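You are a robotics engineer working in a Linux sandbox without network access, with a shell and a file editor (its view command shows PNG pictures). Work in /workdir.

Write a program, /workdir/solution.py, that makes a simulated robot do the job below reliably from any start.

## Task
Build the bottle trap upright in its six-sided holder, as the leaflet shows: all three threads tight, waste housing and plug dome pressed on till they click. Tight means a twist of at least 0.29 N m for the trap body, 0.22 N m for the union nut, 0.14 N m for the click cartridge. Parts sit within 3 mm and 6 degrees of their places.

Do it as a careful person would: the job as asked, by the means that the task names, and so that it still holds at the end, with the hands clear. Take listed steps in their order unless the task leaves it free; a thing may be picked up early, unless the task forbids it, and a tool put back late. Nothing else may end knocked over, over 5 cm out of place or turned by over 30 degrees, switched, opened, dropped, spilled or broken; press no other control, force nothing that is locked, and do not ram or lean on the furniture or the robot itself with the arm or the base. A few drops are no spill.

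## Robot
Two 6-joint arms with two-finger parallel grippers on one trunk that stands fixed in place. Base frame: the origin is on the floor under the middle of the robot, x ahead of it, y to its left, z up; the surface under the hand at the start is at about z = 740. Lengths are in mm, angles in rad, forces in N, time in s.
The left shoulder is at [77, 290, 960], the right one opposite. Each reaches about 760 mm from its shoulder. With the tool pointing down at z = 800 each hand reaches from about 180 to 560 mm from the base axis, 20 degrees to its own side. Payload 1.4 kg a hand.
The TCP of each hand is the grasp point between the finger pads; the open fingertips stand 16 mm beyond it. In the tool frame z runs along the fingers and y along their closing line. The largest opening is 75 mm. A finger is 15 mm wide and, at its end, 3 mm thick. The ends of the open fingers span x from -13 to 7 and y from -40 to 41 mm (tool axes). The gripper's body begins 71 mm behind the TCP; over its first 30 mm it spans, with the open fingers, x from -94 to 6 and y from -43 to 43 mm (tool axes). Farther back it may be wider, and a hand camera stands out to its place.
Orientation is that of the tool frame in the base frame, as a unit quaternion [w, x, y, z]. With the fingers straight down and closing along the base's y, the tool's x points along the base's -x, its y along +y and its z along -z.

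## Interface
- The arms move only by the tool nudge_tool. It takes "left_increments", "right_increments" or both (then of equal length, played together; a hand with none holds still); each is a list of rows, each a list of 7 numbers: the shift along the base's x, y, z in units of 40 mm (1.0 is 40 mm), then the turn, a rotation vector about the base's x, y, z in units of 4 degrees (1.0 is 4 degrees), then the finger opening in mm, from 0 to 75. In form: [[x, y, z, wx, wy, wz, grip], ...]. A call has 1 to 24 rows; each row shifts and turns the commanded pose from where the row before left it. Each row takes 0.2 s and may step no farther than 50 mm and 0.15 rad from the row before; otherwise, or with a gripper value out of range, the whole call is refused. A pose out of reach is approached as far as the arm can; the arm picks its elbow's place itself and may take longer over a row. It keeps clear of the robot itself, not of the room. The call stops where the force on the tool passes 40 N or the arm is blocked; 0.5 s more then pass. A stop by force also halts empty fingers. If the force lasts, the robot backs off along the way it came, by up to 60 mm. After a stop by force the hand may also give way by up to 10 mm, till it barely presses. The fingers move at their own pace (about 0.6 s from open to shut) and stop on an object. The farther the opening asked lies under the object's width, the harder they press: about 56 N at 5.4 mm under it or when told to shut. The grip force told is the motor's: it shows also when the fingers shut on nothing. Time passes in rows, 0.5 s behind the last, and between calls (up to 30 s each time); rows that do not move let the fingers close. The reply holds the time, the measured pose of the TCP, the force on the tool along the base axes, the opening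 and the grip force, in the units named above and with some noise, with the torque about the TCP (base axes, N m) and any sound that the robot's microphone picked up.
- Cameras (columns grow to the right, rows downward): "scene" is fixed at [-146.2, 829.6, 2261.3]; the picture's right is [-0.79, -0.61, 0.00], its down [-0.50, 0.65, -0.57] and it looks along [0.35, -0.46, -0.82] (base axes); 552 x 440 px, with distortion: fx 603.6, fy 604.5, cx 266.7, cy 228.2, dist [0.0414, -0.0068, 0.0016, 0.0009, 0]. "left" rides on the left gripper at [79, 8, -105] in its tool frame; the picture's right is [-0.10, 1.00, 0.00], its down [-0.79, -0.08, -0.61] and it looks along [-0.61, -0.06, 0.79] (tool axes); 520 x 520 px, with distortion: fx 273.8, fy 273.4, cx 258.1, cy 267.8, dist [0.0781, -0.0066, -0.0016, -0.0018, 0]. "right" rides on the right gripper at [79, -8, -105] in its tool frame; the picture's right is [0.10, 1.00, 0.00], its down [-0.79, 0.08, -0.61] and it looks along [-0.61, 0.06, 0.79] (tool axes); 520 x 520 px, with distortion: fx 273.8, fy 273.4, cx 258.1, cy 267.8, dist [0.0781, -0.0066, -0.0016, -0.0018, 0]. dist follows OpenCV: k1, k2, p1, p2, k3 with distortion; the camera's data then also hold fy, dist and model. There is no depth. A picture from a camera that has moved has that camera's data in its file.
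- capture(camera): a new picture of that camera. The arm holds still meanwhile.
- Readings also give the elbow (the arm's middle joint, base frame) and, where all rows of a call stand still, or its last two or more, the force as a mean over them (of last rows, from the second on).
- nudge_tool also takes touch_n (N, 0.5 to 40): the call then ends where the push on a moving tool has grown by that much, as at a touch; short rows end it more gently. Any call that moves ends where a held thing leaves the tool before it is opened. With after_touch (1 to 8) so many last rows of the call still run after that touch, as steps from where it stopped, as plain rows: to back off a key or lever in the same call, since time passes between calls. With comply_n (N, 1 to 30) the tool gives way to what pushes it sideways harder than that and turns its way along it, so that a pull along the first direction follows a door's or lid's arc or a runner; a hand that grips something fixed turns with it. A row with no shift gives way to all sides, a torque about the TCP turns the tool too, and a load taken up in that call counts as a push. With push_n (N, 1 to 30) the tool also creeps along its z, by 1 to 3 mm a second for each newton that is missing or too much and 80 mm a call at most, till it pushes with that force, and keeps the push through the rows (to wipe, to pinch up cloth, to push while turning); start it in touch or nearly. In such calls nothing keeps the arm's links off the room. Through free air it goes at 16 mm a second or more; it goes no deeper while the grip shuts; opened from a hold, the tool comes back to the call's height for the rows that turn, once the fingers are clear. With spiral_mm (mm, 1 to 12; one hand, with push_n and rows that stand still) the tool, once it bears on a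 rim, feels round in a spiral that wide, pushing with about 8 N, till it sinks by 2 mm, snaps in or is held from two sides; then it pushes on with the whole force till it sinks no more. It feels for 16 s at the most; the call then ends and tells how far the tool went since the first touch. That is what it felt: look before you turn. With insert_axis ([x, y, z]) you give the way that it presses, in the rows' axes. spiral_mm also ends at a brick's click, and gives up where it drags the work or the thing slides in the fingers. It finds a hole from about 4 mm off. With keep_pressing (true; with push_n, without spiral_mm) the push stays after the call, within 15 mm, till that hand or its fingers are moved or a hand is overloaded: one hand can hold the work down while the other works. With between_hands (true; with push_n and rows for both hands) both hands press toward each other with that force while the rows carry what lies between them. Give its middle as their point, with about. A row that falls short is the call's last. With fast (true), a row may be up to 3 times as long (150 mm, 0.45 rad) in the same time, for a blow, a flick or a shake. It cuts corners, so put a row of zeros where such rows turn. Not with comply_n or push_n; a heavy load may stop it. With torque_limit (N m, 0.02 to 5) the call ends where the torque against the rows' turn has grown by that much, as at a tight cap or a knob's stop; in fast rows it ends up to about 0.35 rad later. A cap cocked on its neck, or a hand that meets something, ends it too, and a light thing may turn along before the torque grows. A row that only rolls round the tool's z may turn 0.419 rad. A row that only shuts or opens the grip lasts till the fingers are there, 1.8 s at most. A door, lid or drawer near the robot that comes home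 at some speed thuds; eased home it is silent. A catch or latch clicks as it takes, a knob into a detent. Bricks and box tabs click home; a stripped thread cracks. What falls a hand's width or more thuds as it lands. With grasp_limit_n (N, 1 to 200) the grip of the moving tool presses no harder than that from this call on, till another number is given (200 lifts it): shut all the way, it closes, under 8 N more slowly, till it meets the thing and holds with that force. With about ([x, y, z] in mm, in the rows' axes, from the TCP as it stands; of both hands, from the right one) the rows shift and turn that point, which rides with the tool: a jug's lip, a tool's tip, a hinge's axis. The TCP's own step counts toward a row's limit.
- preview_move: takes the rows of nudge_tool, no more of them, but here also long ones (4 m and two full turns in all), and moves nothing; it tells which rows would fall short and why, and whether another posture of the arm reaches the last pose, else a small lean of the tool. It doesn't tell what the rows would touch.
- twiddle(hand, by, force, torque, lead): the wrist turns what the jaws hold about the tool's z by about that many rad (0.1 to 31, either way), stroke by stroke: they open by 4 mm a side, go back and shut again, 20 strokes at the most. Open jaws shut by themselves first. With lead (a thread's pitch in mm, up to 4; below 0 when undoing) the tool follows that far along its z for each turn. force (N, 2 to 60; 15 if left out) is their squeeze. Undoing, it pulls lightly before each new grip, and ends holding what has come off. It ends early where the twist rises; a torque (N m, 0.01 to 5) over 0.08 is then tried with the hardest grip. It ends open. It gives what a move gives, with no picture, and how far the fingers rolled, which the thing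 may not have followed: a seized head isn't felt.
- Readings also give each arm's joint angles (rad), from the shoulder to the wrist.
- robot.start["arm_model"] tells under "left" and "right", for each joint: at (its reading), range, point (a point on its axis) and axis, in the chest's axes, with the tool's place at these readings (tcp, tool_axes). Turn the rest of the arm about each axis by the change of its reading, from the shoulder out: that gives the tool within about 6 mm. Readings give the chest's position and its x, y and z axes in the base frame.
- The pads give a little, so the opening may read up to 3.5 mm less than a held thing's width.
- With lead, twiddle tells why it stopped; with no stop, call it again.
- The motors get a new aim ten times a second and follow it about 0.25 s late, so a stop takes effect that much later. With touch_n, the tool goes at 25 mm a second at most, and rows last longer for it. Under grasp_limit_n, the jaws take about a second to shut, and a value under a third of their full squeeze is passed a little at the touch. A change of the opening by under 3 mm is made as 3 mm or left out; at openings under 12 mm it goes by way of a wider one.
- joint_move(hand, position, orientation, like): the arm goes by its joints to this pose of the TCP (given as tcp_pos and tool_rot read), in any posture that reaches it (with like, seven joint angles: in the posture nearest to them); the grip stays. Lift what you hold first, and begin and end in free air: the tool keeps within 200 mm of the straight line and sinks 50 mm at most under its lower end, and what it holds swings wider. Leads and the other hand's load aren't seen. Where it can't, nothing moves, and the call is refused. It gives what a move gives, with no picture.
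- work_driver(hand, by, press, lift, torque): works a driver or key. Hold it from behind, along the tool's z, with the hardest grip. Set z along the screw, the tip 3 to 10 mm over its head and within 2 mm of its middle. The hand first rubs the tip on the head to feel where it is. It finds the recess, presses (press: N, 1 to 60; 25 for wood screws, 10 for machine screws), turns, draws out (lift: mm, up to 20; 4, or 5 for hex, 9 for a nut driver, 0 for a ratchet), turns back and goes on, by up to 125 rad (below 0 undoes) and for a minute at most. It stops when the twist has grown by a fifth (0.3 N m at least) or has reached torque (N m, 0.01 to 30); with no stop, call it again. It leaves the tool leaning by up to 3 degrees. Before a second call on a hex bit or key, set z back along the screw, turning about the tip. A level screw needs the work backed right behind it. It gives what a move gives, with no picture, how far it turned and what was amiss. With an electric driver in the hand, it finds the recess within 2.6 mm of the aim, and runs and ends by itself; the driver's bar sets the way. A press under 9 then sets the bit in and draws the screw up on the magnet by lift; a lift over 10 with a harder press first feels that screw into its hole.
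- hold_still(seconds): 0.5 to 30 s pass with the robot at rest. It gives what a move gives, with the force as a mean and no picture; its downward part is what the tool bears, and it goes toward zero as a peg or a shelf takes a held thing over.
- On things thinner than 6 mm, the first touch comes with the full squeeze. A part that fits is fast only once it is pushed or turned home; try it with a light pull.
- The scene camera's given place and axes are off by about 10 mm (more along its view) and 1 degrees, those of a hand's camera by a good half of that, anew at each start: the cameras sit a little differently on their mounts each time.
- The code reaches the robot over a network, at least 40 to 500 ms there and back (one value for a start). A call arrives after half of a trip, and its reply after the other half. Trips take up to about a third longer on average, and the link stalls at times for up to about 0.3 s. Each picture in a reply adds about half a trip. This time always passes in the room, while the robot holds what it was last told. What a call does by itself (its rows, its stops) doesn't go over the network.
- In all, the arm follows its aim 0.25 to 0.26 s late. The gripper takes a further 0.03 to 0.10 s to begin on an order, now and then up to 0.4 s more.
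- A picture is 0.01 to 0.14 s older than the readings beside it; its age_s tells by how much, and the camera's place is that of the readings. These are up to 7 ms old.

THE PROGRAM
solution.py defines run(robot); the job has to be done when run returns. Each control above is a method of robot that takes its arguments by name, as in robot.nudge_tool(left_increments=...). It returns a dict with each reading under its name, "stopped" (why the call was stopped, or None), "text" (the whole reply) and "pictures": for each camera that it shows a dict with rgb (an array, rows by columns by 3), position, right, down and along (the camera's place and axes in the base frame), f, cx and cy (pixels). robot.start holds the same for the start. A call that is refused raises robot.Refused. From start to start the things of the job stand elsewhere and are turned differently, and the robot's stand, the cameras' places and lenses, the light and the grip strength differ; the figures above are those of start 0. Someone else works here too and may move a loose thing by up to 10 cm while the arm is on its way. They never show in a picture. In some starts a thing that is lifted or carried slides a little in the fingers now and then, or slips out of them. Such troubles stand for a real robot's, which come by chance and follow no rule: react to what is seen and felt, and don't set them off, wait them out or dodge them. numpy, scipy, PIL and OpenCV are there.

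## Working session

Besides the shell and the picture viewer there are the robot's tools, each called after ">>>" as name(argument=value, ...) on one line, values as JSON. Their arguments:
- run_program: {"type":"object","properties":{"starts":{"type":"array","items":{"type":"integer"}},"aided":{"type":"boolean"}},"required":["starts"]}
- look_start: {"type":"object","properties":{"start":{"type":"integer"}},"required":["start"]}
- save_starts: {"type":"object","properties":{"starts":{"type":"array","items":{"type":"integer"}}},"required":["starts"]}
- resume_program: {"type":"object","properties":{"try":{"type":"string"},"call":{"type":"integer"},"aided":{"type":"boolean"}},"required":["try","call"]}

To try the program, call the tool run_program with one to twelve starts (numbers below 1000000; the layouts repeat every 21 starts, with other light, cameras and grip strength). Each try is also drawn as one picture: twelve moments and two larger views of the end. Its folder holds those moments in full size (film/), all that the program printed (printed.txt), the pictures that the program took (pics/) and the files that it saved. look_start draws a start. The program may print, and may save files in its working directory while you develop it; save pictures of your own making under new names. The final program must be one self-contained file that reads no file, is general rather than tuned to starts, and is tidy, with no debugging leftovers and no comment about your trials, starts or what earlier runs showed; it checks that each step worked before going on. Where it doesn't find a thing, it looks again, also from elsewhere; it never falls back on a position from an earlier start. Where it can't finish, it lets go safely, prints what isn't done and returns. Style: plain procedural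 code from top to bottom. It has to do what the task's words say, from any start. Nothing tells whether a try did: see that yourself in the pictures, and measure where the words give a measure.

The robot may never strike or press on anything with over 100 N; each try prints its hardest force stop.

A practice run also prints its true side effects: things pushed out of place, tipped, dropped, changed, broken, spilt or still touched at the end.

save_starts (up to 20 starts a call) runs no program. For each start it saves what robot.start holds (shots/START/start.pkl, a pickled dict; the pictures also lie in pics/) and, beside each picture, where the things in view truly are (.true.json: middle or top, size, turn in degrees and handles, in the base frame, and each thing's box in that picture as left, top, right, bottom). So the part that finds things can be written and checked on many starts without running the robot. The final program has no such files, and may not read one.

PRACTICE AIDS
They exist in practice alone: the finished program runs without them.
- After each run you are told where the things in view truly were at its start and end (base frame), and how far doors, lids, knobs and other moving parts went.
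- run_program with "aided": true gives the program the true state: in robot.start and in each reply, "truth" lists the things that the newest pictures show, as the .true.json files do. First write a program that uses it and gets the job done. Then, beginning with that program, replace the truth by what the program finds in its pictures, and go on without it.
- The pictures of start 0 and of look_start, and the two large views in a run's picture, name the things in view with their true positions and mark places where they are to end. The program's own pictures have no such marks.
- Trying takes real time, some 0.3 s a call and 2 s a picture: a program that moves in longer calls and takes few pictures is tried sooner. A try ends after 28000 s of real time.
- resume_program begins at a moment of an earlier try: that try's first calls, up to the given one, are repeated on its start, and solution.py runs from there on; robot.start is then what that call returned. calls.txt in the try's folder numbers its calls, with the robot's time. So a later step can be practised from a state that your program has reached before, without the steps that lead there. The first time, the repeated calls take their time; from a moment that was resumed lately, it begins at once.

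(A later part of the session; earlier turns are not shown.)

```bash
cd /workdir/dev && cat src/46_parts.py src/50_fixed.py src/55_world.py
```

```text
# ---------------------------------------------------------------- the parts, in the leaflet's order

def part(profile, grips, squeeze, mate, seat, let_go=0.0, lying=None, slope=0.0, free=0.0):
    """Describes a part.

    grips: (width, height that the fingertips go down to, distance from the axis); squeeze: the grip in N; mate: what it goes on;
    seat: its foot's height in the trap; let_go: how far above that it is let go; lying: its middle's height when it lies on its side;
    free: how far it goes down past its mate's top before the fit gets close.
    """
    radius = max(corner[0] for corner in profile)
    return SimpleNamespace(pieces=[turned(profile)], grips=[(*grip, 0)[:3] for grip in grips], squeeze=squeeze, mate=mate, seat=seat,
                           let_go=let_go, lying=lying or radius, slope=slope, free=free, height=max(corner[1] for corner in profile), radius=radius)


PARTS = {
    "cup": part([(0, 0, 0), (22, 0, 0), (22, 14, 0), (28, 19, 0), (28, 44, 1), (24.45, 44, 0), (24.45, 57.3, 0), (23.5, 58, 0),
                 (21.25, 58, 1), (21.25, 15, 0), (0, 15, 0)], [(56, 24)], 30, "holder", 8),
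    "seal": part([(25.35, 1, 0), (26.1, 0, 0), (29, 0, 0), (30, 1, 0), (30, 3, 0), (29, 4, 0), (26.1, 4, 0), (25.35, 3, 0)],
                 [(4.6, -1.5, 27.7), (4.6, -1.5, -27.7)], 12, "cup", 52, 17),
    "body": part([(26.1, 0, 1), (29.7, 0, 1), (29.7, 14, 0), (28.1, 14, 0), (28.1, 53, 1), (25, 56, 1), (20.5, 56, 0), (20.5, 70, 0),
                  (19.5, 72, 0), (17.65, 72, 1), (17.65, 20, 0), (26.1, 20, 0)], [(41, 58), (60, 9)], 40, "cup", 56, 6, 28.3, 0.04),
    "tube": part([(14, 0, 0), (15.4, 0, 0), (16, 0.8, 0), (16, 99.2, 0), (15.4, 100, 0), (14, 100, 1)], [(32, 74)], 30, "body", 84),
    "washer": part([(17.5, 0, 1), (19.1, 0, 1), (20.5, 8, 1), (16.4, 8, 1)], [(41, -2)], 12, "tube", 128, 3),
    "nut": part([(21.5, 0, 0), (25.8, 0, 1), (25.8, 21, 0), (24, 24, 1), (16.7, 24, 1), (16.7, 21, 0), (21.5, 21, 0)], [(52, 5)], 30, "tube", 116, 6, free=18),
    "housing": part([(16.5, 0, 0), (21.1, 0, 1), (21.1, 19.3, 0), (24.1, 22, 0), (24.1, 40, 0), (29, 40, 0), (29, 44, 1), (21.5, 44, 0),
                     (21.5, 47.6, 0), (20.3, 49, 0), (18.65, 49, 1), (18.65, 20, 0), (0, 20, 0), (0, 19, 0), (16.5, 19, 0)], [(58, 33)], 200, "tube", 168, 1),
    "gasket": part([(22, 0, 0), (29, 0, 1), (29, 7, 0), (28, 8, 0), (22.8, 8, 0), (22, 7.2, 0)], [(7, 2.5, 25.5), (7, 2.5, -25.5)], 12, "housing", 212, 7.5),
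    "strainer": part([(4.5, 0, 0), (16.3, 0, 0), (17.85, 1.5, 0), (17.85, 18, 0), (30, 18, 0), (29.25, 20.2, 1), (18, 22, 1),
                      (15.6, 18, 1), (15.6, 2, 0), (4.5, 2, 0)], [(60, 11), (5, 20, 26)], 25, "housing", 201, 12),
    "cartridge": part([(0, 0, 0), (3, 0, 0), (3.75, 1, 0), (3.75, 18, 0), (10.9, 18, 1), (10.9, 50, 1), (4.1, 50, 0), (4.1, 57.3, 0),
                       (3.3, 58, 0), (0, 58, 0)], [(22, 40), (22, 30), (22, 36)], 30, "strainer", 186, 5, free=18),
    "dome": part([(0, 0, 0), (12.3, 0, 0), (12.3, 9, 0), (29, 9, 0), (28.2, 16.4, 1), (21, 19.2, 0), (11, 21.3, 0), (0, 22, 0)],
                 [(58, 5)], 200, "cartridge", 236, 1),
}
PARTS["body"].pieces.append(turned([(13.15, 20, 0), (15.8, 20, 0), (15.8, 47, 1), (13.15, 47, 1)], (np.array([0, 0, 35.0]), ry(np.pi / 2))))
CLICKS = "housing", "dome"
CUP_FOOT = 45.0, 14.0  # across flats, height


def foot_edges(eye):
    """The edges of the cup's six-sided foot that face the eye."""
    corners = hexagon(CUP_FOOT[0])
    points, tangents = prism_edges(corners, 0, CUP_FOOT[1], eye, 3, rim_only=True)
    heights = np.arange(1.0, CUP_FOOT[1], 1.5)
    upright = np.array([[*corner, z] for corner in corners for z in heights])
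    low = points[:, 2] < 1
    return np.vstack([points[low], upright]), np.vstack([tangents[low], np.tile(UP, (len(upright), 1))])


def part_outline(name, others=(), pose=(np.zeros(3), np.eye(3)), anchor=0.0, spacing=3.0):
    """The outline of a part or the holder at a pose, less what it and other parts (name, pose) hide.

    It is given about the point at the height anchor on the part's axis.
    """
    pieces = PARTS[name].pieces if name in PARTS else []
    covers = [piece for other, at in others for piece in shifted(PARTS[other].pieces, compose(invert(pose), at))]

    def solid(points):
        found = inside([*pieces, *covers], points)
        if name == "cup":
            found |= (across_flats(points) < CUP_FOOT[0] - 0.6) & (np.abs(points[..., 2] - CUP_FOOT[1] / 2) < CUP_FOOT[1] / 2 - 0.2)
            if "holder" in S.fixed and norm((pose[0] - S.fixed["holder"][0])[:2]) < 20:
                found |= holder_solid(place(compose(invert(S.fixed["holder"]), pose), points))
        return found

    def outline(eye):
        eye = eye + anchor * UP
        curves = [turned_edges(piece, eye, spacing) for piece in pieces] or [holder_outline(eye)]
        if name == "cup":
            above = curves[0][0][:, 2] > CUP_FOOT[1] + 0.5
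            curves = [(curves[0][0][above], curves[0][1][above]), foot_edges(eye)]
        points, tangents = unhidden(curves, eye, solid, 100)
        return points - anchor * UP, tangents
    return outline
# ---------------------------------------------------------------- the holder and the rack

def rectangle(x0, x1, y0, y1):
    return np.array([[x0, y0], [x1, y0], [x1, y1], [x0, y1]], float)


def hexagon(flats):
    return np.array([level(k * np.pi / 3)[:2] for k in range(6)]) * flats / np.sqrt(3)


def across_flats(points):
    return 2 * np.abs(points[..., :2] @ np.array([level(np.pi / 6 + k * np.pi / 3)[:2] for k in range(3)]).T).max(-1)


def prism_edges(corners, low, high, eye, spacing=6.0, rim_only=False):
    """Points and directions along the level edges of a prism that show from the eye; clockwise corners make a hole."""
    points, tangents = [], []
    for a, b in zip(corners, np.roll(corners, -1, 0)):
        way = np.r_[unit(b - a), 0]
        facing = np.cross(way, UP) @ unit(eye - np.r_[(a + b) / 2, high])
        if rim_only:
            heights = [low if facing > 0 else high]
        else:
            heights = [high] if facing < 0 else [low, high] if facing > 0.25 else []
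        for z in heights:
            for u in np.linspace(0.08, 0.92, max(int(norm(b - a) / spacing), 2)):
                points.append([*(a + u * (b - a)), z])
                tangents.append(way)
    return np.reshape(points, (-1, 3)), np.reshape(tangents, (-1, 3))


def circle_edges(centre, radius, count):
    ways = np.array([level(a) for a in np.arange(count) * 2 * np.pi / count])
    return centre + radius * ways, np.cross(UP, ways)


def unhidden(curves, eye, solid, length):
    """Joins curves and keeps the points from which the way to the eye misses the solid."""
    points, tangents = (np.concatenate(c) for c in zip(*curves))
    ways = points[:, None] + np.arange(1.2, length, 1.2)[None, :, None] * unit(eye - points)[:, None]
    free = ~solid(ways).any(1)
    return points[free], tangents[free]


def holder_solid(points):
    flats = across_flats(points)
    return (flats > 46.3) & (flats < 72) & (points[..., 2] > 6) & (points[..., 2] < 18)


def holder_rim(eye):
    return unhidden([prism_edges(rectangle(-50, 50, -70, 70), 0.9, 6.2, eye, rim_only=True)], eye, holder_solid, 50)


def holder_outline(eye):
    curves = [prism_edges(rectangle(-49.9, 49.9, -70, 70), 0.9, 6.2, eye, 9), prism_edges(hexagon(72.2), 6.2, 19, eye),
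              prism_edges(hexagon(45.8)[::-1], 6.2, 19, eye)]
    curves += [circle_edges([*c, 6.6], 3.3, 8) for c in rectangle(-38, 38, -58, 58)]
    return unhidden(curves, eye, holder_solid, 50)


def bush_solid(points):
    return (norm(points[..., :2] - BUSH[:2]) < 13) & (points[..., 2] < BUSH[2] - 0.5)


def rack_rim(eye):
    return unhidden([prism_edges(rectangle(-40, 40, -120, 120), 0.9, 6.2, eye, rim_only=True)], eye, bush_solid, 60)


def rack_outline(eye):
    curves = [prism_edges(rectangle(-39.8, 39.8, -120.1, 120.1), 0.9, 6.2, eye, 9)]
    curves += [prism_edges(rectangle(x - 3, x + 3, -75.2, 110.3), 14, 14, eye, 9, True) for x in (-9, 9)]
    curves += [circle_edges([30.8 * s, 110 * s, 6.6], 3.3, 8) for s in (1, -1)]
    curves += [circle_edges(BUSH, 13, 14), circle_edges(BUSH, 4.2, 8)]
    return unhidden(curves, eye, bush_solid, 60)


def wood_and_table(view):
    """For each pixel, +1 where it looks like wood and -1 where it looks like the table."""
    light, redness, yellowness = np.moveaxis(cv2.GaussianBlur(planes(view), (0, 0), 0.8), 2, 0)
    wood = (redness > 0.13 * light) & (yellowness > 0.13 * light)
    table = redness < -0.05 * light
    return (wood.astype(np.float32) - table) * (view.hidden == 0)


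def find_plates(views, plates, near, within, yaws):
    """The best place on the table for a set of wooden plates (middle, half size), and how well it matches."""
    cell = 5.0
    span = cell * (max((norm(np.array(middle)) + norm(np.array(half))) // cell for middle, half in plates) + 6)
    grid = np.arange(-within - span, within + span + 1, cell)
    points = np.stack(np.broadcast_arrays(near[0] + grid[:, None], near[1] + grid[None], TABLE + 6), -1)
    plan = np.clip(sum(sample(wood_and_table(v), pixels(v, points)) for v in views), -1, 1)
    offsets = np.stack(np.meshgrid(*[np.arange(-span, span + 1, cell)] * 2, indexing="ij"), -1)
    best = -1.0, None
    for yaw in yaws:
        beyond = np.min([(np.abs(offsets @ rz(yaw)[:2, :2] - middle) - half).max(-1) for middle, half in plates], 0)
        inside, around = beyond < -3, (beyond > 4) & (beyond < 22)
        pattern = (inside / inside.sum() - around / around.sum()).astype(np.float32) / 2
        _, match, _, (j, i) = cv2.minMaxLoc(cv2.matchTemplate(plan, pattern, cv2.TM_CCORR))
        if match > best[0]:
            best = match, (np.array([near[0] - within + cell * i, near[1] - within + cell * j, TABLE]), rz(yaw))
    return best


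def find_workplace(views):
    """Finds holder and rack roughly; tells how well they match."""
    plates = [([0, 0], PLATES["holder"][0]), (RACK_FROM_HOLDER[:2], PLATES["rack"][0])]
    match, pose = find_plates(views, plates, [450, 0], 550, np.arange(-120, 121, 3) * DEG)
    S.first_guess = pose
    S.fixed = {"holder": pose, "rack": (place(pose, RACK_FROM_HOLDER), pose[1]), "leaflet": (place(pose, [175, 0, 0]), pose[1])}
    return match


def sight_plate(view, name, within):
    """The holder's or rack's pose as this picture shows it, or None."""
    half, rim, outline = PLATES[name]
    pose = S.fixed[name]
    if within > 10:
        yaws = bearing(pose[1][:, 0]) + np.arange(-9, 10, 3) * DEG
        match, pose = find_plates([view], [([0, 0], half)], pose[0], within, yaws)
        if match < 0.4:
            return None
    spread = [25] * 3 + [4 * DEG] * 3
    fit = fit_pose([view], rim, pose, spread, (14, 10, 7, 5, 3, 2)[0 if within > 10 else 2:], np.array([0, -0.8, -0.6]))
    fit = fit_pose([view], outline, fit.pose, spread, (3, 2, 1.5, 1.5), centre=pose)
    return fit if fit.support > 0.5 and fit.count > 60 else None


PLATES = {"holder": ([50, 70], holder_rim, holder_outline), "rack": ([40, 120], rack_rim, rack_outline)}
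RACK_FROM_HOLDER = np.array([-55.0, -250.0, 0.0])
BUSH = np.array([0.0, -102.2, 27.1])
HOLDER_TOP = 19.0
# ---------------------------------------------------------------- what stands on the table

# Blocks (middle, half size, turn) that make up the holder and the rack.
FIXED_BLOCKS = {"holder": [([0, 0, 3], [50, 70, 3.5], 0)] + [([0, 0, 10], [20.9, 36.1, 9], k * np.pi / 3) for k in range(3)],
                "rack": [([0, 0, 3], [40, 120, 3.5], 0), ([0, 17.5, 10], [12, 93, 4], 0), ([0, -102, 14], [13, 13, 13], 0)]}
LEAFLET_LEAN, LEAFLET_HALF = 0.35, 210.0
TRUNK, TRUNK_HALF = np.array([0, 0, 830.0]), np.array([160, 430, 30.0])  # the slab that carries the arms


def part_blocks(name, pose):
    """Cylinders that cover a part."""
    blocks = []
    for piece in shifted(PARTS[name].pieces, pose):
        for (r0, z0, _), (r1, z1, _) in zip(piece.profile, np.roll(piece.profile, -1, 0)):
            if z1 > z0 + 1.5:
                blocks.append(((place(piece.pose, [0, 0, (z0 + z1) / 2]), piece.pose[1]), [max(r0, r1)] * 2 + [(z1 - z0) / 2], True))
    return blocks


def fixed_blocks(name):
    return [(compose(S.fixed[name], (middle, rz(yaw))), half, False) for middle, half, yaw in FIXED_BLOCKS[name]]


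def seat_pose(name, yaw=0.0, above=0.0):
    return compose(S.fixed["holder"], ([0, 0, PARTS[name].seat + above], rz(yaw)))


def parts_before(name):
    return list(PARTS)[:list(PARTS).index(name)]


def obstacles(but=(), turn_of=None):
    """Blocks that cover everything the arms could hit, but for the named things: now, or when a part's turn has come."""
    blocks = [((TRUNK, np.eye(3)), TRUNK_HALF + 13, False)] + [((shoulder(hand) - 35 * UP, np.eye(3)), [70, 70, 85], True) for hand in SIDE]
    if S.unseen:
        blocks.append(((np.array([0, 0, TABLE]), np.eye(3)), [1000, 1000, PARTS["tube"].height], False))
    for name, pose in S.fixed.items():
        if name == "leaflet" and name not in but:
            blocks.append((compose(pose, ([57, 0, 130], ry(LEAFLET_LEAN))), [10, 215, 145] + S.leaflet_doubt, False))
        elif name not in but:
            blocks += fixed_blocks(name)
    for name, pose in S.places.items():
        if name not in but:
            due = turn_of and name in parts_before(turn_of) and name not in S.built
            blocks += part_blocks(name, seat_pose(name) if due else pose)
    return blocks


def part_balls(name, pose):
    """Balls that roughly cover a part."""
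    balls = []
    for (middle, axes), (radius, _, half), _ in part_blocks(name, pose):
        size = min(radius, max(half, 4))
        rim = [(radius - size) * level(a) for a in np.arange(8) * np.pi / 4]
        balls += [[*(middle + axes @ (at + [0, 0, z])), size] for at in rim for z in {size - half, 0, half - size} if z == 0 or half > size]
    return np.array(balls)
```

```bash
cd /workdir/dev && cat src/60_cal.py src/65_survey.py src/66_find.py
```

```text
# ---------------------------------------------------------------- learning the arms' errors

# The holder's place and turn, the rack's against it, and how each seems to lean in pictures.
WORLD_SPREAD = np.r_[40, 40, 4 * DEG, 2, 2, 0.3 * DEG, [0.7 * DEG] * 4]


def begin(robot):
    S.robot, S.read, S.gap, S.fixed, S.places, S.sightings, S.mounts = robot, {}, {}, {}, {}, [], {}
    S.built, S.hold, S.watcher, S.unseen, S.leaflet_doubt = [], {}, None, True, np.array([25, 100, 0])
    S.motor, S.trail, S.tried = {}, {hand: 0.0 for hand in SIDE}, []
    note(robot.start)
    S.command = dict(S.read)
    S.grip = {hand: 75.0 for hand in SIDE}
    S.errors = {hand: ERROR_USUAL.copy() for hand in SIDE}
    S.world = np.zeros(len(WORLD_SPREAD))


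def measure_mount(views):
    """Finds how a hand's camera sits on its mount from the fingers' outline in its pictures."""
    hand = views[0].hand
    lens, points, tangents = mount(hand), [], []
    for side in (1, -1):
        corners = (FINGER + [0, views[0].gap / 2, 0]) * [1, side, 1] - lens[0]
        for a, b, count in zip(corners, corners[1:], (8, 8, 4, 2, 10, 12)):
            points += [a + (b - a) * (k + 0.5) / count for k in range(count)]
            tangents += [side * unit(a - b)] * count
    bare = [SimpleNamespace(lens=v.lens, rgb=v.rgb, store={}, hidden=0 * v.hidden, hand=None, pose=(np.zeros(3), lens[1])) for v in views]
    fit = fit_pose(bare, lambda eye: (np.array(points), np.array(tangents)), (np.zeros(3), np.eye(3)), [12] * 3 + [DEG] * 3,
                   (30, 22, 15, 10, 7, 5, 3, 2, 1.5), np.array([1.0, 0, 0]))
    if fit.support > 0.7:
        error = -np.r_[fit.pose[0], turn_vector(fit.pose[1])]
        S.mounts[hand] = error, whitener(fit.information / len(views), 0.1, 0.03 * DEG)
        if not S.sightings:
            S.errors[hand][MOUNT] = error


def whitener(information, shift_floor, turn_floor):
    """The matrix that scales a pose's misses by how well a fit has told them."""
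    spread = 2 * np.linalg.inv(information + np.diag([1e-3] * 3 + [1] * 3)) + np.diag([shift_floor ** 2] * 3 + [turn_floor ** 2] * 3)
    return np.linalg.cholesky(np.linalg.inv(spread)).T


def plate_poses(world):
    holder = S.first_guess[0] + [*world[:2], 0], rz(world[2]) @ S.first_guess[1]
    return {"holder": holder, "rack": compose(holder, (RACK_FROM_HOLDER + [*world[3:5], 0], rz(world[5])))}


def sighting_misses(hand, values):
    """How far the plates, as a hand has seen them, lie from where these errors and this world would put them."""
    errors, world = values[:len(ERROR_USUAL)], values[len(ERROR_USUAL):]
    plates, lens = plate_poses(world), mount(hand, errors)
    leans = {"holder": turn([*world[6:8], 0]), "rack": turn([*world[8:10], 0])}
    midway = shoulder(hand) + [430, 0, -160], DOWN  # here the readings tell the tool's place well, whatever its lean
    misses = [(real_pose(hand, inverse(hand, midway), errors)[0] - midway[0]) / 2, np.zeros(3),
              S.mounts[hand][1] @ (errors[MOUNT] - S.mounts[hand][0]) if hand in S.mounts else np.zeros(6)]
    for seen in S.sightings:
        if seen.hand == hand:
            at, R = plates[seen.name]
            lens_pose = compose(real_pose(hand, seen.q, errors, seen.torques), lens)
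            at, R = compose(seen.lens_pose, compose(invert(lens_pose), (at, leans[seen.name] @ R)))
            misses.append(seen.scale @ np.r_[at - seen.pose[0], cv2.Rodrigues(R @ seen.pose[1].T)[0][:, 0]])
    return np.concatenate(misses)


def update_errors():
    """One robust least-squares step for both arms' errors and the plates' places."""
    count = len(ERROR_USUAL)
    spread = np.r_[ERROR_SPREAD, ERROR_SPREAD, WORLD_SPREAD]
    usual = np.r_[ERROR_USUAL, ERROR_USUAL, 0 * WORLD_SPREAD]
    values = np.r_[S.errors["left"], S.errors["right"], S.world]
    misses, slopes = [], []
    for k, hand in enumerate(SIDE):
        own = np.r_[k * count:(k + 1) * count, 2 * count:len(values)]
        misses.append(sighting_misses(hand, values[own]))
        slopes.append(np.zeros((len(misses[-1]), len(values))))
        for column, nudge in zip(own, 1e-3 * np.diag(spread[own])):
            slopes[-1][:, column] = (sighting_misses(hand, values[own] + nudge) - misses[-1]) / 1e-3
    misses, J = np.concatenate(misses), np.vstack(slopes)
    trust = np.ones(len(misses))
    for _ in range(5):
        step = -np.linalg.solve(J.T @ (J * trust[:, None]) + np.eye(len(values)), J.T @ (trust * misses) + (values - usual) / spread)
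        trust = np.repeat(1 / (1 + ((misses + J @ step).reshape(-1, 6) ** 2).sum(1) / 25), 6)
    values = values + step * spread
    S.errors = {"left": values[:count], "right": values[count:2 * count]}
    S.world = values[2 * count:]
    S.fixed.update(plate_poses(S.world))


def learn_from(view):
    """Adds what a hand's picture shows of holder and rack to what is known of the arm."""
    known = sum(seen.hand == view.hand for seen in S.sightings)
    q = inverse(view.hand, view.read, loose=True)
    count = len(S.sightings)
    for name in PLATES:
        fit = sight_plate(view, name, 90 if known < 2 else 40 if known < 8 else 10)
        if fit:
            S.sightings.append(SimpleNamespace(hand=view.hand, name=name, q=q, torques=weight_torques(view.hand, q), lens_pose=view.pose,
                                               pose=fit.pose, scale=whitener(fit.information, 0.3, 0.3 * DEG)))
    if len(S.sightings) > count:
        update_errors()
        locate_view(view)
    view.store.clear()


def viewpoint(hand, target, R, distance, spot=(0.0, -0.4)):
    """The tool's pose from which the target shows at a spot of the picture's free half."""
    lens, axes = mount(hand, S.errors[hand])
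    return target - distance * R @ axes @ unit(np.array([*spot, 1])) - R @ lens, R


def calibrate(hand, count=12):
    """Looks at holder and rack from many postures; gives the pictures."""
    random, postures, views = np.random.default_rng(1), [], []
    for k in range(count):
        choices, room = [], room_for(hand)
        for _ in range(600):
            target = S.fixed["holder" if random.random() < 0.8 else "rack"][0]
            R = tool(bearing(target - shoulder(hand)) + random.uniform(-1.3, 1.3), random.uniform(-0.4, 1.0)) @ rz(random.normal() * 0.3)
            pose = viewpoint(hand, target, R, random.uniform(210, 420), (random.uniform(-0.3, 0.3), random.uniform(-0.55, -0.35)))
            if slack(hand, pose) > 0.1 and pose[0][2] > TABLE + (200 if k < 2 else 160) and room(pose) > 35:
                q = inverse(hand, pose)
                choices.append((min([norm(q - seen) for seen in postures], default=-norm(q - inverse(hand, aim(hand), True))), q, pose))
            if len(choices) > 25:
                break
        choices.sort(key=lambda choice: choice[0])
        if choices:
            _, q, pose = choices[len(choices) // 3 if 0 < k < 3 else -1]
            postures.append(q)
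            travel(hand, pose)
            views.append(look(hand))
            if k < 2:
                measure_mount(views)
                locate_view(views[-1])
            learn_from(views[-1])
    measure_mount(views)
    update_errors()
    return views
# ---------------------------------------------------------------- finding the parts

def view_of(target, distance, earlier=()):
    """Takes a picture of a spot on the table, from a side from which the earlier ones don't show it."""
    under = TRUNK_HALF[:2] + 60 - [target[0], abs(target[1])]
    if under.min() > 0:
        target = target + ([under[0], 0, 0] if under[0] < under[1] else [0, under[1] * np.sign(target[1]), 0])
    sights = [unit(target - view.pose[0]) for view in earlier if norm(target - view.pose[0]) < 1.5 * distance and in_sight(view, pixels(view, [target]))[0]]
    choices = []
    for hand in (hand for hand in SIDE if target[1] * SIDE[hand] > -150):
        room = room_for(hand)
        for aside in np.arange(-75, 76, 15) * DEG:
            for tilt, farther in ((-15, 1), (0, 1), (12, 1), (24, 1), (36, 1), (0, 1.25), (24, 1.25), (36, 1.25), (36, 1.6), (48, 1.6), (48, 2.1)):
                pose = viewpoint(hand, target, tool(bearing(target - shoulder(hand)) + aside, tilt * DEG), farther * distance, (0, -0.45))
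                if slack(hand, pose) > 0.1 and room(pose) > 30:
                    eye = place(pose, mount(hand)[0])
                    novelty = min([norm(unit(target - eye) - seen) for seen in sights] + [0.6]) + unscreened(eye, target + 10 * UP)
                    choices.append((2 * novelty - farther - 0.1 * abs(aside) - 0.01 * abs(tilt - 24) - norm(target - shoulder(hand)) / 2000, hand, pose))
    if not choices:
        raise Trouble("a spot on the table can't be looked at")
    _, hand, pose = max(choices, key=lambda choice: choice[0])
    S.grip[hand] = 75.0
    travel(hand, pose)
    return look(hand)


def look_round(earlier=()):
    """Pictures of all the table round the holder, of each spot from two new sides."""
    views = []
    for y in (400, 135, -135, -400):
        for x in (-160, -160, 140, 140):
            views.append(view_of(place(S.fixed["holder"], [x, y, 0]), 320, [*earlier, *views]))
            learn_from(views[-1])
    return views
# How each paint differs from the table's, as logarithms of red over green and of green over blue.
PAINTS = {"table": (0, 0), "plain": (0.13, -0.09), "wood": (0.4, 0.32), "red": (1.1, 0.29), "blue": (-0.4, -0.68), "brass": (0.41, 1.26)}
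# What gives a part away, as paint_spots takes it. The tube mirrors the table, but its mouth is dark.
PATCHES = {"plain": ("plain", 22, 17, 52, 12), "seal": ("black", 12, 27.5, 42, 3), "tube": ("black", 98, 5, 24, 4), "washer": ("blue", 14, 18, 36, 2),
           "gasket": ("red", 6, 25, 42, 2), "cartridge": ("brass", 14, 6, 32, 2)}


def shows(view, points):
    """Which points of space are in a picture's free part."""
    return in_sight(view, pixels(view, points)) & ((points - view.pose[0]) @ view.pose[1][:, 2] > 20)


def table_grid(cell):
    x, y = np.meshgrid(np.arange(-360, 381, cell), np.arange(-600, 601, cell), indexing="ij")
    return place(S.fixed["holder"], np.dstack([x, y, 0 * x]))


def paint(view, name):
    """Where a picture shows one of the paints, or black."""
    if not hasattr(view, "paints"):
        logs = np.log(cv2.GaussianBlur(view.rgb.astype(np.float32), (0, 0), 1) + 6)
        spots = table_grid(15)[6:-14, 6:-6].reshape(-1, 3)
        spots = spots[shows(view, spots)]
        logs -= np.median(sample(logs, pixels(view, spots)) if len(spots) > 20 else logs[:200].reshape(-1, 3), 0)
        view.paints = cdist((logs[..., :2] - logs[..., 1:]).reshape(-1, 2), list(PAINTS.values())).argmin(1).reshape(view.hidden.shape).astype(np.uint8)
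        view.black = logs.mean(2) < -1.15
    return np.float32(view.black if name == "black" else view.paints == list(PAINTS).index(name))


def stencil(view, name):
    """A picture in which nothing but one paint shows."""
    return SimpleNamespace(**{**vars(view), "store": {"planes": cv2.GaussianBlur(np.dstack([40 * paint(view, name)] * 3), (0, 0), 1.2)}})


def leaflet_outline(eye):
    """The leaflet's lower edge and the lower ends of its sides."""
    slope = ry(LEAFLET_LEAN)[:, 2]
    foot = [([0, y, 0], [0, 1, 0]) for y in np.linspace(-LEAFLET_HALF, LEAFLET_HALF, 30)]
    sides = [(up * slope + [0, y, 0], slope) for y in (-LEAFLET_HALF, LEAFLET_HALF) for up in np.arange(4, 70, 4)]
    return [np.array(column, float) for column in zip(*foot, *sides)]


def find_leaflet(views):
    """Finds the leaflet by where it covers the table."""
    start = S.fixed["leaflet"]
    line = place(start, [[20, y, 20] for y in range(-300, 301, 50)])
    views = sorted(views, key=lambda view: -shows(view, line).sum())[:8]
    masks = [stencil(view, "table") for view in views]
    guesses = [(start[0], start[1] @ rz(a * DEG)) for a in sorted(range(-20, 21, 4), key=abs)]
    S.fixed["leaflet"] = locate(masks, leaflet_outline, guesses, spread_in(start[1], [30, 75, 0.5], [0.1, 0.1, 3])).pose
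    S.leaflet_doubt = np.zeros(3)


def unscreened(eye, points):
    """Which points neither the leaflet nor the robot's trunk covers, seen from a place."""
    ends = np.array([(TRUNK + side * (TRUNK_HALF + 4) - eye) / (points - eye + 1e-6) for side in (-1, 1)])
    past_trunk = np.maximum(ends.min(0).max(-1), 0) > np.minimum(ends.max(0).min(-1), 1)
    page = invert(compose(S.fixed["leaflet"], (np.zeros(3), ry(LEAFLET_LEAN))))
    eye, points = place(page, eye), place(page, points)
    crossing = eye + (points - eye) * (eye[0] / np.minimum(eye[0] - points[..., :1], -1e-6))
    return past_trunk & ((points[..., 0] < 0) | (np.abs(crossing[..., 1]) > LEAFLET_HALF + 5))


def paint_spots(views, colour, height, radius, clear, count):
    """The places at a height over the table where the pictures agree on a ring of paint with none at the distance clear round it."""
    cell = 5
    grid = table_grid(cell) + height * UP
    total, weights = 0, 0.1
    for view in views:
        sight = view.pose[0] - grid
        weight = shows(view, grid) * unscreened(view.pose[0], grid) * (sight[..., 2] / norm(sight)) ** 2 * (300 / np.maximum(norm(sight), 250)) ** 2
        total, weights = total + weight * sample(paint(view, colour), pixels(view, grid)), weights + weight
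    plan = cv2.GaussianBlur(np.float32(total / weights), (0, 0), 0.6)
    cells = np.dstack(np.indices(plan.shape)[::-1])
    ring, round_it = ([sample(plan, cells + r / cell * level(a)[:2]) for a in np.arange(12) * np.pi / 6] for r in (radius, clear))
    page = place(invert(S.fixed["leaflet"]), grid)
    free = (page[..., 0] < -5) | (np.abs(page[..., 1]) > LEAFLET_HALF + 15)
    scores = (free * (np.mean(ring, 0) - np.percentile(round_it, 75, 0))).ravel()
    grid, paints = grid.reshape(-1, 3), (free * plan ** 3).ravel() + 1e-9
    spots = [grid[k] for k in peaks(scores, grid, 0.9 * clear, count) if scores[k] > max(0.25 * scores.max(), 0.05)]
    for _ in range(3):
        spots = [np.average(grid, 0, paints * (norm(grid - spot) < 0.9 * clear)) for spot in spots]
    return spots


def rest_poses(name, fallen):
    """The ways in which a part may rest on the table: lists of its turns, and its middle's height."""
    part, yaws = PARTS[name], np.arange(0, 360, 15) * DEG
    turns = yaws[:4] if name == "cup" else yaws if name == "body" else [0]
    upright = [([rz(yaw) @ rx(flip) for yaw in turns], part.height / 2) for flip in (0, np.pi)]
    lying = [([rz(yaw) @ rx(np.pi / 2 + part.slope) @ rz(roll) for yaw in yaws], part.lying) for roll in ((-0.25, np.pi + 0.25) if name == "body" else (0,))]
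    if not fallen:
        return lying if name in ("body", "cartridge") else upright[:1]
    return upright[:1 if name in ("seal", "tube", "gasket") else 2] * (name != "cartridge") + lying * (part.height > 15)


def ground_under(spot):
    """The height of the table, the rack's rails or the wooden plates at a spot."""
    tops = [pose[0][2] + half[2] for pose, half, _ in fixed_blocks("holder") + fixed_blocks("rack")[:2]
            if (np.abs(place(invert(pose), spot))[:2] < np.add(half[:2], 3)).all()]
    return max([TABLE] + tops)


def best_views(views, spot, radius):
    """The few nearest pictures that show all of a spot from above."""
    ring = spot + radius * np.array([level(a) for a in np.arange(6)] + [UP])
    merits = [(shows(view, ring) & unscreened(view.pose[0], ring)).mean() ** 3 * (view.pose[0] - spot)[2] / max(norm(view.pose[0] - spot), 200) ** 2
              for view in views]
    return [views[k] for k in np.argsort(merits)[::-1][:3] if merits[k] > 0.4 * max(merits)]


def fit_resting(views, name, spot, turns, height):
    """Fits a part that rests in one of some turns with its middle near a spot."""
    part = PARTS[name]
    middle = np.array([*spot[:2], ground_under(spot) + height])
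    views = best_views(views, middle, part.radius)
    if not views:
        return SimpleNamespace(score=0)
    lies, perched = not standing((0, turns[0] * np.sign(turns[0][2, 2]))), name == "cartridge"
    spread = spread_in(np.eye(3), [7, 7, 5 if perched else 2], [7 if perched else 2] * 2 + [8] if lies else [0.5, 0.5, 8 if len(turns) > 1 else 0.01])
    outline = part_outline(name, anchor=part.height / 2, spacing=4)
    fit = locate(views, outline, [(middle, R) for R in turns], spread)
    alone = [fit_pose([view], outline, fit.pose, [2] * 3 + [DEG] * 3, (3, 1.5)) for view in views]
    fit.score = np.average([own.support for own in alone], weights=[own.count + 1 for own in alone]) - 0.005 * fit.strayed
    fit.pose = place(fit.pose, -part.height / 2 * UP), fit.pose[1]
    return fit


def find_parts(views, names, fallen=False):
    """Finds parts in pictures of the table, the clearest first, away from those that are known; gives the names of those not found."""
    finds, sought = [], {}
    for name in names:
        for turns, height in rest_poses(name, fallen):
            patch = PATCHES[name if name in PATCHES and (name != "tube" or height > PARTS[name].radius) else "plain"]
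            sought.setdefault(patch, []).append((name, turns, height))
    for patch, rests in sought.items():
        for spot in paint_spots(views, *patch):
            if all(norm((spot - centre_of(other, pose))[:2]) > 15 for other, pose in S.places.items() if other not in names):
                finds += [(fit_resting(views, name, spot, turns, height), name) for name, turns, height in rests]
            for view in views:
                view.store.clear()
    missing, taken = list(names), []
    for fit, name in sorted(finds, key=lambda find: -find[0].score):
        if name in missing and fit.score > 0.35:
            middle, colour = centre_of(name, fit.pose), PATCHES.get(name, PATCHES["plain"])[0]
            if all(norm((middle - at)[:2]) > 35 for at, its_colour in taken if its_colour == colour):
                S.places[name] = fit.pose
                missing.remove(name)
                taken.append((middle, colour))
    return missing
```

```bash
cd /workdir/dev && cat src/70_grasp.py src/75_handle.py
```

```text
# ---------------------------------------------------------------- choosing grasps

PAD = np.array([-2.0, 0.0, 8.0])  # the point of the finger pads that is put on a part's axis


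def grasp(name, zone, heading, tilt, roll=0.0):
    """The tool's pose in a part's frame. Rolled by a quarter turn, it takes a flange by its faces."""
    R = tool(heading, tilt)
    pad = PAD + [0, 0, (2, 2, 5)[zone] * (name == "cartridge")]
    dip = max((R @ (pad - corner))[2] for corner in FINGER[2:5] * [1, 0, 1])
    _, height, aside = PARTS[name].grips[zone]
    point = height * UP - aside * level(heading) if abs(roll) > 1 else (height + dip) * UP + aside * R[:, 1]
    return point - R @ rz(roll) @ pad, R @ rz(roll)


def opening_for(name, zone):
    return min(PARTS[name].grips[zone][0] + 18, 75)


def by_wall(name):
    return PARTS[name].grips[0][2] != 0


def standing(pose):
    return pose[1][2, 2] > 0.8


def centre_of(name, pose):
    return place(pose, PARTS[name].height / 2 * UP)


def grounded(name, pose):
    """A part's pose, raised if it seems to reach into the table."""
    least = PARTS[name].height / 2 if abs(pose[1][2, 2]) > 0.9 else PARTS[name].lying
    return pose[0] + max(TABLE + least - centre_of(name, pose)[2], 0) * UP, pose[1]


def backed(pose, distance=50.0):
    """The pose from which the hand comes in to this one."""
    return pose[0] - distance * unit(pose[1][:, 2] - 0.4 * UP), pose[1]


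def grasps(name, pose):
    """Ways to hold a part that rests at this pose: (zone, heading, tilt, roll) in its own frame."""
    if standing(pose):
        leans = [(zone, tilt, 0) for zone in range(1 + by_wall(name)) for tilt in (-24, -12, 0, 12, 22, 30, 37, 43, 48, 52, 56, 61)]
        leans += [(1, 68, roll) for roll in (-90, 90) if name == "strainer"]
        return [(zone, heading, tilt * DEG, roll * DEG) for heading in np.arange(0, 360, 15) * DEG for zone, tilt, roll in leans]
    below = bearing(-pose[1][2])
    zones = [zone for zone, grip in enumerate(PARTS[name].grips) if not grip[2]]
    return [(zone, below + slope * DEG + (tilt < 0) * np.pi, tilt * DEG, roll * DEG) for zone in zones
            for slope in (0, -12, 12, -24, 24) for tilt in (*range(42, 143, 6), *range(-138, -37, 6))
            for roll in ((0, -16, 16) if name == "cartridge" else (0,))]


def merit(hand, pose, balls, nearest, brush=0.0, elbow=0.6):
    """How comfortably a hand gets to a pose and away again, if it may seem to brush things by so much; zero where it can't."""
    ease = min(slack(hand, pose, elbow), 0.4)
    if ease < 0.03 or slack(hand, backed(pose), elbow) < 0.03:
        return 0.0
    room = min(nearest(arm_balls(hand, at, balls)) for at in (pose, backed(pose, 20), backed(pose)))
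    return np.interp(room, [-brush, 0, 0.8, 4], [0, 0.3 * (brush > 0), 0.6, 1]) * (ease / 0.4) ** 0.5 * (1 - 0.8 * abs(pose[1][2, 1]))


def pick_options(name, turn_of=None):
    """The grasps that can be made on a resting part, the best first: (merit, hand, way)."""
    pose, options = grounded(name, S.places[name]), []
    nearest, itself = surroundings(obstacles([name], turn_of)), surroundings(part_blocks(name, (np.zeros(3), np.eye(3))), False)
    for hand in SIDE:
        for zone, (width, _, aside) in enumerate(PARTS[name].grips):
            balls, shut = hand_balls(hand, opening_for(name, zone)), hand_balls(hand, width + 3)
            for way in (way for way in grasps(name, pose) if way[0] == zone):
                at = compose(pose, grasp(name, *way))
                worth = merit(hand, at, balls, nearest, 2.5)
                if worth and (aside or itself(np.c_[place(grasp(name, *way[:3]), shut[:, :3]), shut[:, 3]]) > 0):
                    straight = 0.7 + 0.3 * np.cos(bearing(at[1][:, 1]) - bearing(at[0] - shoulder(hand)) - np.pi / 2)
                    tries = sum(norm(at[0] - old[0]) < 30 and np.trace(at[1].T @ old[1]) > 2.85 for old in S.tried)
                    options.append((worth * straight * 0.6 ** tries * (0.5 if way[3] or zone > 1 else 1), hand, way))
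    return sorted(options, reverse=True)


def rise(name):
    """How far above its seat a part is clear of those before it."""
    return max([HOLDER_TOP] + [PARTS[other].seat + PARTS[other].height for other in parts_before(name)]) - PARTS[name].seat


def seat_chooser(name):
    """A function that tells, for a grasp, how well the part can be brought to its seat and by which turn: (merit, yaw)."""
    nearest, known = surroundings(obstacles([name, "holder"] if name == "cup" else [name], name)), {}

    def best_turn(hand, way):
        zone, heading, tilt, roll = way
        width, _, aside = PARTS[name].grips[zone]
        if zone and not aside or roll or not 0 <= tilt < (45 if name in CLICKS else 92) * DEG:
            return 0.0, 0.0
        hold, balls = grasp(name, *way), hand_balls(hand, width + 10)
        outward = bearing(S.fixed["holder"][0] - shoulder(hand)) - bearing(S.fixed["holder"][1][:, 0]) - heading
        best = 0.0, 0.0
        for yaw in np.arange(6) * 60 * DEG if name == "cup" else outward + np.array([0, -20, 20, -45, 45, -70, 70]) * DEG:
            worth = merit(hand, compose(seat_pose(name, yaw, PARTS[name].let_go + 3), hold), balls, nearest, elbow=BENT_ELBOW)
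            if worth and slack(hand, compose(seat_pose(name, yaw, rise(name) + 25), hold)) > 0.05:
                lean = 1 - 0.5 * abs(tilt - (12 if aside else 30) * DEG)
                best = max(best, (worth * lean * (0.55 + 0.45 * np.cos(yaw - outward)), yaw))
        return best

    def choose(hand, way):
        key = hand, way[0], *way[2:], round(wrap(way[1], 60 * DEG), 2) if name == "cup" else 0
        if key not in known:
            known[key] = way[1], *best_turn(hand, way)
        heading, worth, yaw = known[key]
        return worth, yaw + heading - way[1]
    return choose


def plan_direct(name, options):
    """The best of some grasps for taking a part straight to its seat: (merit, hand, way, yaw)."""
    choose = seat_chooser(name)
    return max(((worth * at_seat, hand, way, yaw) for worth, hand, way in options for at_seat, yaw in [choose(hand, way)]), default=(0,))


def laid_down(name, pose, spot, yaw):
    """A resting part's pose when it is turned about the upright and put on the bare table at a spot."""
    R = pose[1]
    if standing(pose):
        return np.array([*spot, TABLE]), rz(yaw) @ swing(R[:, 2], UP) @ R
    R = rz(yaw) @ swing(R[:, 2], unit(R[:, 2] * [1, 1, name == "body"])) @ R
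    return np.array([*spot, TABLE + PARTS[name].lying]) - PARTS[name].height / 2 * R[:, 2], R


def plan_move(name, options):
    """The best way to put a part where it can be taken better: (merit, hand, way, new pose)."""
    pose, now, then = S.places[name], obstacles([name]), obstacles([name], name)
    near_now, near_then, clear, choose = surroundings(now), surroundings(then), surroundings(now + then, False), seat_chooser(name)
    size = np.hypot(PARTS[name].radius, PARTS[name].height / 2 * (not standing(pose)))
    spots = [(x, y) for x in range(240, 580, 40) for y in range(-480, 481, 40) if clear(np.array([[x, y, TABLE + 15, size]])) > 25]
    flat = laid_down(name, pose, spots[0], 0)
    finals = [(choose(hand, way)[0], hand, way) for hand in SIDE for way in grasps(name, flat)
              if standing(pose) or abs((flat[1] @ grasp(name, *way)[1])[2, 1]) < 0.1]
    finals = [final for final in finals if final[0] > 0.5 * max(finals)[0]] or options
    random, balls, best = np.random.default_rng(0), {}, (0,)

    def worth_at(staged, option, nearest):
        worth, hand, way = option
        if (hand, way[0]) not in balls:
            balls[hand, way[0]] = hand_balls(hand, opening_for(name, way[0]))
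        return worth * merit(hand, compose(staged, grasp(name, *way)), balls[hand, way[0]], nearest, 4)

    for _ in range(2500):
        staged = laid_down(name, pose, spots[random.integers(len(spots))], random.uniform(-np.pi, np.pi))
        first = options[int(random.random() ** 2 * len(options))]
        ease = worth_at(staged, first, near_now)
        if ease * (max(finals)[0] + 0.02) > best[0]:
            later = max(worth_at(staged, finals[k], near_then) for k in random.integers(len(finals), size=6))
            roomy = min(clear(np.array([[*centre_of(name, staged), size]])), 70) / 70
            near = np.exp(-((norm((centre_of(name, staged) - shoulder(first[1]))[:2]) - 370) / 200) ** 2)
            best = max(best, (ease * (later + 0.02 * near) * roomy, *first[1:], staged), key=lambda plan: plan[0])
    return best


def in_the_way(name):
    """Whether a part should be moved before its turn: it has rolled against something, or the trap would bar it."""
    pose = S.places[name]
    if name == "cartridge" and surroundings(obstacles([name, "rack", "leaflet"]), False)(part_balls(name, pose)) < 4:
        return bool(pick_options(name))
    if norm((centre_of(name, pose) - S.fixed["holder"][0])[:2]) > 160:
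        return False
    now, then = (max(pick_options(name, turn_of), default=(0,))[0] for turn_of in (None, name))
    return then < 0.4 and now > 1.5 * then
# ---------------------------------------------------------------- taking and bringing parts

def spread_in(axes, shifts, turns):
    """The covariance of a pose that may stray by so much along and about some axes."""
    both = np.kron(np.eye(2), axes)
    return both @ np.diag(np.r_[shifts, np.array(turns) * DEG] ** 2) @ both.T


def steer(hand, goal, step=5.0):
    """Goes straight to a pose, allowing for how far the tool now trails its command."""
    (at, R), command = here(hand), aim(hand)
    return go_straight(hand, (command[0] + goal[0] - at, goal[1] @ R.T @ command[1]), step)


def settle(hand, goal, within=(0.5, 0.5, 0.8), tries=6):
    """Corrects the command till the readings say that the tool is at the goal."""
    for _ in range(tries):
        (at, R), command = here(hand), aim(hand)
        if norm((goal[0] - at) / within) < 1 or norm(command[0] - at) > 6:
            break
        follow(hand, [(command[0] + 0.6 * (goal[0] - at), turn(0.4 * turn_vector(goal[1] @ R.T)) @ command[1])])


def see_resting(view, name, pose, within):
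    """Finds a part on the table near a pose."""
    turns = [0.3, 0.3, 8 if name == "cup" else 0.01] if standing(pose) else [3, 3, 8]
    angles = (0, -20, 20, -10, 10, 30) if within > 4 and (name == "cup" or not standing(pose)) else (0,)
    anchor = PARTS[name].height / 2
    guesses = [(centre_of(name, pose), rz(a * DEG) @ pose[1]) for a in angles]
    fit = locate([view], part_outline(name, anchor=anchor), guesses, spread_in(np.eye(3), [within / 2, within / 2, 2], turns))
    fit.pose = place(fit.pose, -anchor * UP), fit.pose[1]
    return fit


def slid_guesses(pose, tool_pose, angles):
    """A held part's pose when it has swung between the finger pads by each of some angles."""
    pivot = place(tool_pose, PAD)
    return [(pivot + R @ (pose[0] - pivot), R @ pose[1]) for R in (turn(a * DEG * tool_pose[1][:, 1]) for a in angles)]


def see_held(view, name):
    """Finds a part between the fingers: where it should be, unless it clearly has slid."""
    pose, outline = compose(view.tool, S.hold[view.hand].pose), part_outline(name)
    loose = 3 if by_wall(name) else 0.3
    kept = locate([view], outline, [pose], spread_in(view.tool[1], [1, loose / 3, 1], [loose / 2] * 3))
    slid = locate([view], outline, slid_guesses(pose, view.tool, (0, -7, 7)), spread_in(view.tool[1], [5, loose, 5], [loose, 5, loose]))
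    return slid if slid.support > kept.support + 0.08 else kept


def top_of(name):
    return PARTS[name].height if name in PARTS else HOLDER_TOP


def tower():
    return [("holder", S.fixed["holder"])] + [(name, S.places[name]) for name in S.built]


def screens(name, others):
    """The parts at the tower that may hide some of the named one."""
    return [entry for entry in dict(tower() + list(others)).items() if entry[0] not in (name, "holder")]


def register(view, others):
    """Corrects a picture's camera by where it shows the tower, past other parts; gives the correction."""
    firm = [entry for entry in tower() if entry[0] not in ("tube", "washer", "cartridge", *dict(others))]
    top = place(firm[-1][1], top_of(firm[-1][0]) * UP)

    def outline(eye):
        curves = []
        for name, at in firm[-4:]:
            points, tangents = part_outline(name, screens(name, others), at, spacing=4)(place(invert(at), eye + top))
            curves.append((place(at, points) - top, tangents @ at[1].T))
        return [np.vstack(c) for c in zip(*curves)]

    fit = locate([view], outline, [(top, np.eye(3))], spread_in(np.eye(3), [3] * 3, [0.4] * 3))
    if fit.support < 0.5:
        wide = locate([view], outline, [(top, np.eye(3))], spread_in(np.eye(3), [10, 10, 4], [0.5] * 3))
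        fit = wide if wide.support > fit.support + 0.07 else fit
    view.registered = fit.support > 0.35 and fit.count > 20
    shift = (top - fit.pose[0]) * view.registered
    view.pose, view.tool = (view.pose[0] + shift, view.pose[1]), (view.tool[0] + shift, view.tool[1])
    return shift


def see_in_tower(views, name, guesses, anchor, others, spread):
    """Finds a part at the tower; the spread is that of the point at the height anchor on its axis."""
    outline = part_outline(name, screens(name, others), guesses[0], anchor)
    fit = locate(views, outline, [(place(pose, anchor * UP), pose[1]) for pose in guesses], spread)
    fit.point, fit.pose = fit.pose[0], (place(fit.pose, -anchor * UP), fit.pose[1])
    return fit


def upright_spread(name, shift, lean):
    return spread_in(np.eye(3), [shift] * 3, [lean, lean, 3 if name in ("holder", "cup", "body") else 0.01])


def watch(hand, target, worker):
    """Takes a hand to where its camera sees a target from the side of the other hand, which goes through the worker poses."""
    other = OTHER[hand]
    its_balls = np.vstack([arm_balls(other, pose, hand_balls(other, 75)) for pose in worker])
    its_sight = bearing(target - place(worker[0], mount(other)[0]))
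    nearest, balls, choices = surroundings(obstacles()), hand_balls(hand, S.gap[hand]), []
    for heading in np.arange(0, 360, 10) * DEG:
        for distance, tilt in ((190, 52), (220, 52), (220, 64), (260, 52), (260, 64), (320, 52), (320, 64), (400, 52)):
            pose = viewpoint(hand, target, tool(heading, tilt * DEG), distance, (0, -0.3))
            if slack(hand, pose) > 0.08:
                own = arm_balls(hand, pose, balls)
                sight = np.linspace(place(pose, mount(hand)[0]), target, 12)[:-3]
                if apart(own, its_balls) > 45 and nearest(own) > 20 and apart(np.c_[sight, 0 * sight[:, 0]], its_balls) > 10:
                    unbarred = 0.4 + (nearest(np.c_[sight - np.linspace(0, 30, 9)[:, None] * UP, 0 * sight[:, 0]]) > 3)
                    choices.append((abs(np.sin(heading - its_sight)) * unbarred / distance * min(slack(hand, pose), 0.35) ** 0.5, pose))
    for _, pose in sorted(choices, key=lambda choice: -choice[0])[:3]:
        if find_way(hand, inverse(hand, S.command[hand], True), motor_joints(hand, pose)):
            travel(hand, pose)
            S.watcher = hand
            return
    park(hand)


def look_at_tower(hand, others):
    """Pictures of the tower from a hand and from the other one, if it watches, and how the first had to be corrected."""
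    views = [look(hand)]
    if S.watcher == OTHER[hand]:
        views.append(look(S.watcher))
        hide_hand(views[1], hand, S.fixed["holder"][0])
    shifts = [register(view, others) for view in views]
    return [view for view in views if view.registered or view.hand == hand], shifts[0]


def line_up(name, hand, yaw, hover, within, looks):
    """Steers the held part, by what the cameras show, till it hovers over the one that it goes on.

    Gives the tool's pose at which the part's foot would be level with that one's top, and true over it.
    """
    mate = PARTS[name].mate
    base, carried = dict(tower())[mate], None
    for trial in range(looks):
        pose = compose(here(hand), carried or S.hold[hand].pose)
        views, shift = look_at_tower(hand, [(name, pose)])
        pose = pose if carried else (pose[0] + shift, pose[1])
        loose = mate in ("tube", "cartridge") and not carried
        lower = see_in_tower(views, mate, [base], top_of(mate), [(name, pose)], upright_spread(mate, *((2.5, 2) if loose else (0.8, 0.5))))
        if carried:
            upper = see_in_tower(views, name, [pose], 0, [(mate, lower.pose)], upright_spread(name, 1.2, 0.7))
        else:
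            upper = see_in_tower(views, name, slid_guesses(pose, views[0].tool, (0, -5, 5)), 0, [(mate, lower.pose)],
                                 spread_in(views[0].tool[1], [5, 2, 5], [1, 3, 1]))
        if min(lower.support, upper.support) < 0.22:
            raise Trouble(f"the {name} doesn't show over the {mate}")
        base, carried = lower.pose, compose(invert(here(hand)), upper.pose)
        R = base[1] @ rz(yaw) if name == "cup" else swing(upper.pose[1][:, 2], base[1][:, 2] if mate == "tube" else UP) @ upper.pose[1]
        goal, axis = compose((lower.point, R), invert(carried)), R[:, 2]
        hover = max(hover, 1.5 - place(invert(carried), FINGER[2:5])[:, 2].min() * by_wall(name))
        miss = (upper.point - lower.point - hover * axis) @ R
        if trial == looks - 1 or trial and norm(miss[:2]) < within and abs(miss[2]) < 0.3 * hover + 0.5:
            break
        above = goal[0] + (hover if trial else max(hover + 2, 9)) * axis, goal[1]
        steer(hand, above)
        settle(hand, above, (within, within, 1.5))
    return goal, axis


def lower(hand, start, axis, depth, free=0.0):
    """Lowers the tool along an axis, steering it for the first free mm; gives how far it got."""
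    done, sag = 0.0, (aim(hand)[0] - here(hand)[0]) @ axis
    top = aim(hand)[0] @ axis + (start[0] - here(hand)[0]) @ axis
    while done < depth + 2.5:
        at, R = aim(hand)
        miss = start[0] - here(hand)[0]
        aside = 0.6 * (miss - (miss @ axis) * axis) * (done <= free)
        done += 5 if free + 6 < done < depth - 8 or done < free - 8 else 2.5
        reply = follow(hand, [(at + aside + (top - done - at @ axis) * axis, R)])
        if (here(hand)[0] - aim(hand)[0]) @ axis + sag > 3.8 or reply[hand + "_contact_force"] @ axis > 15 or reply["stopped"]:
            break
    return (start[0] - here(hand)[0]) @ axis
```

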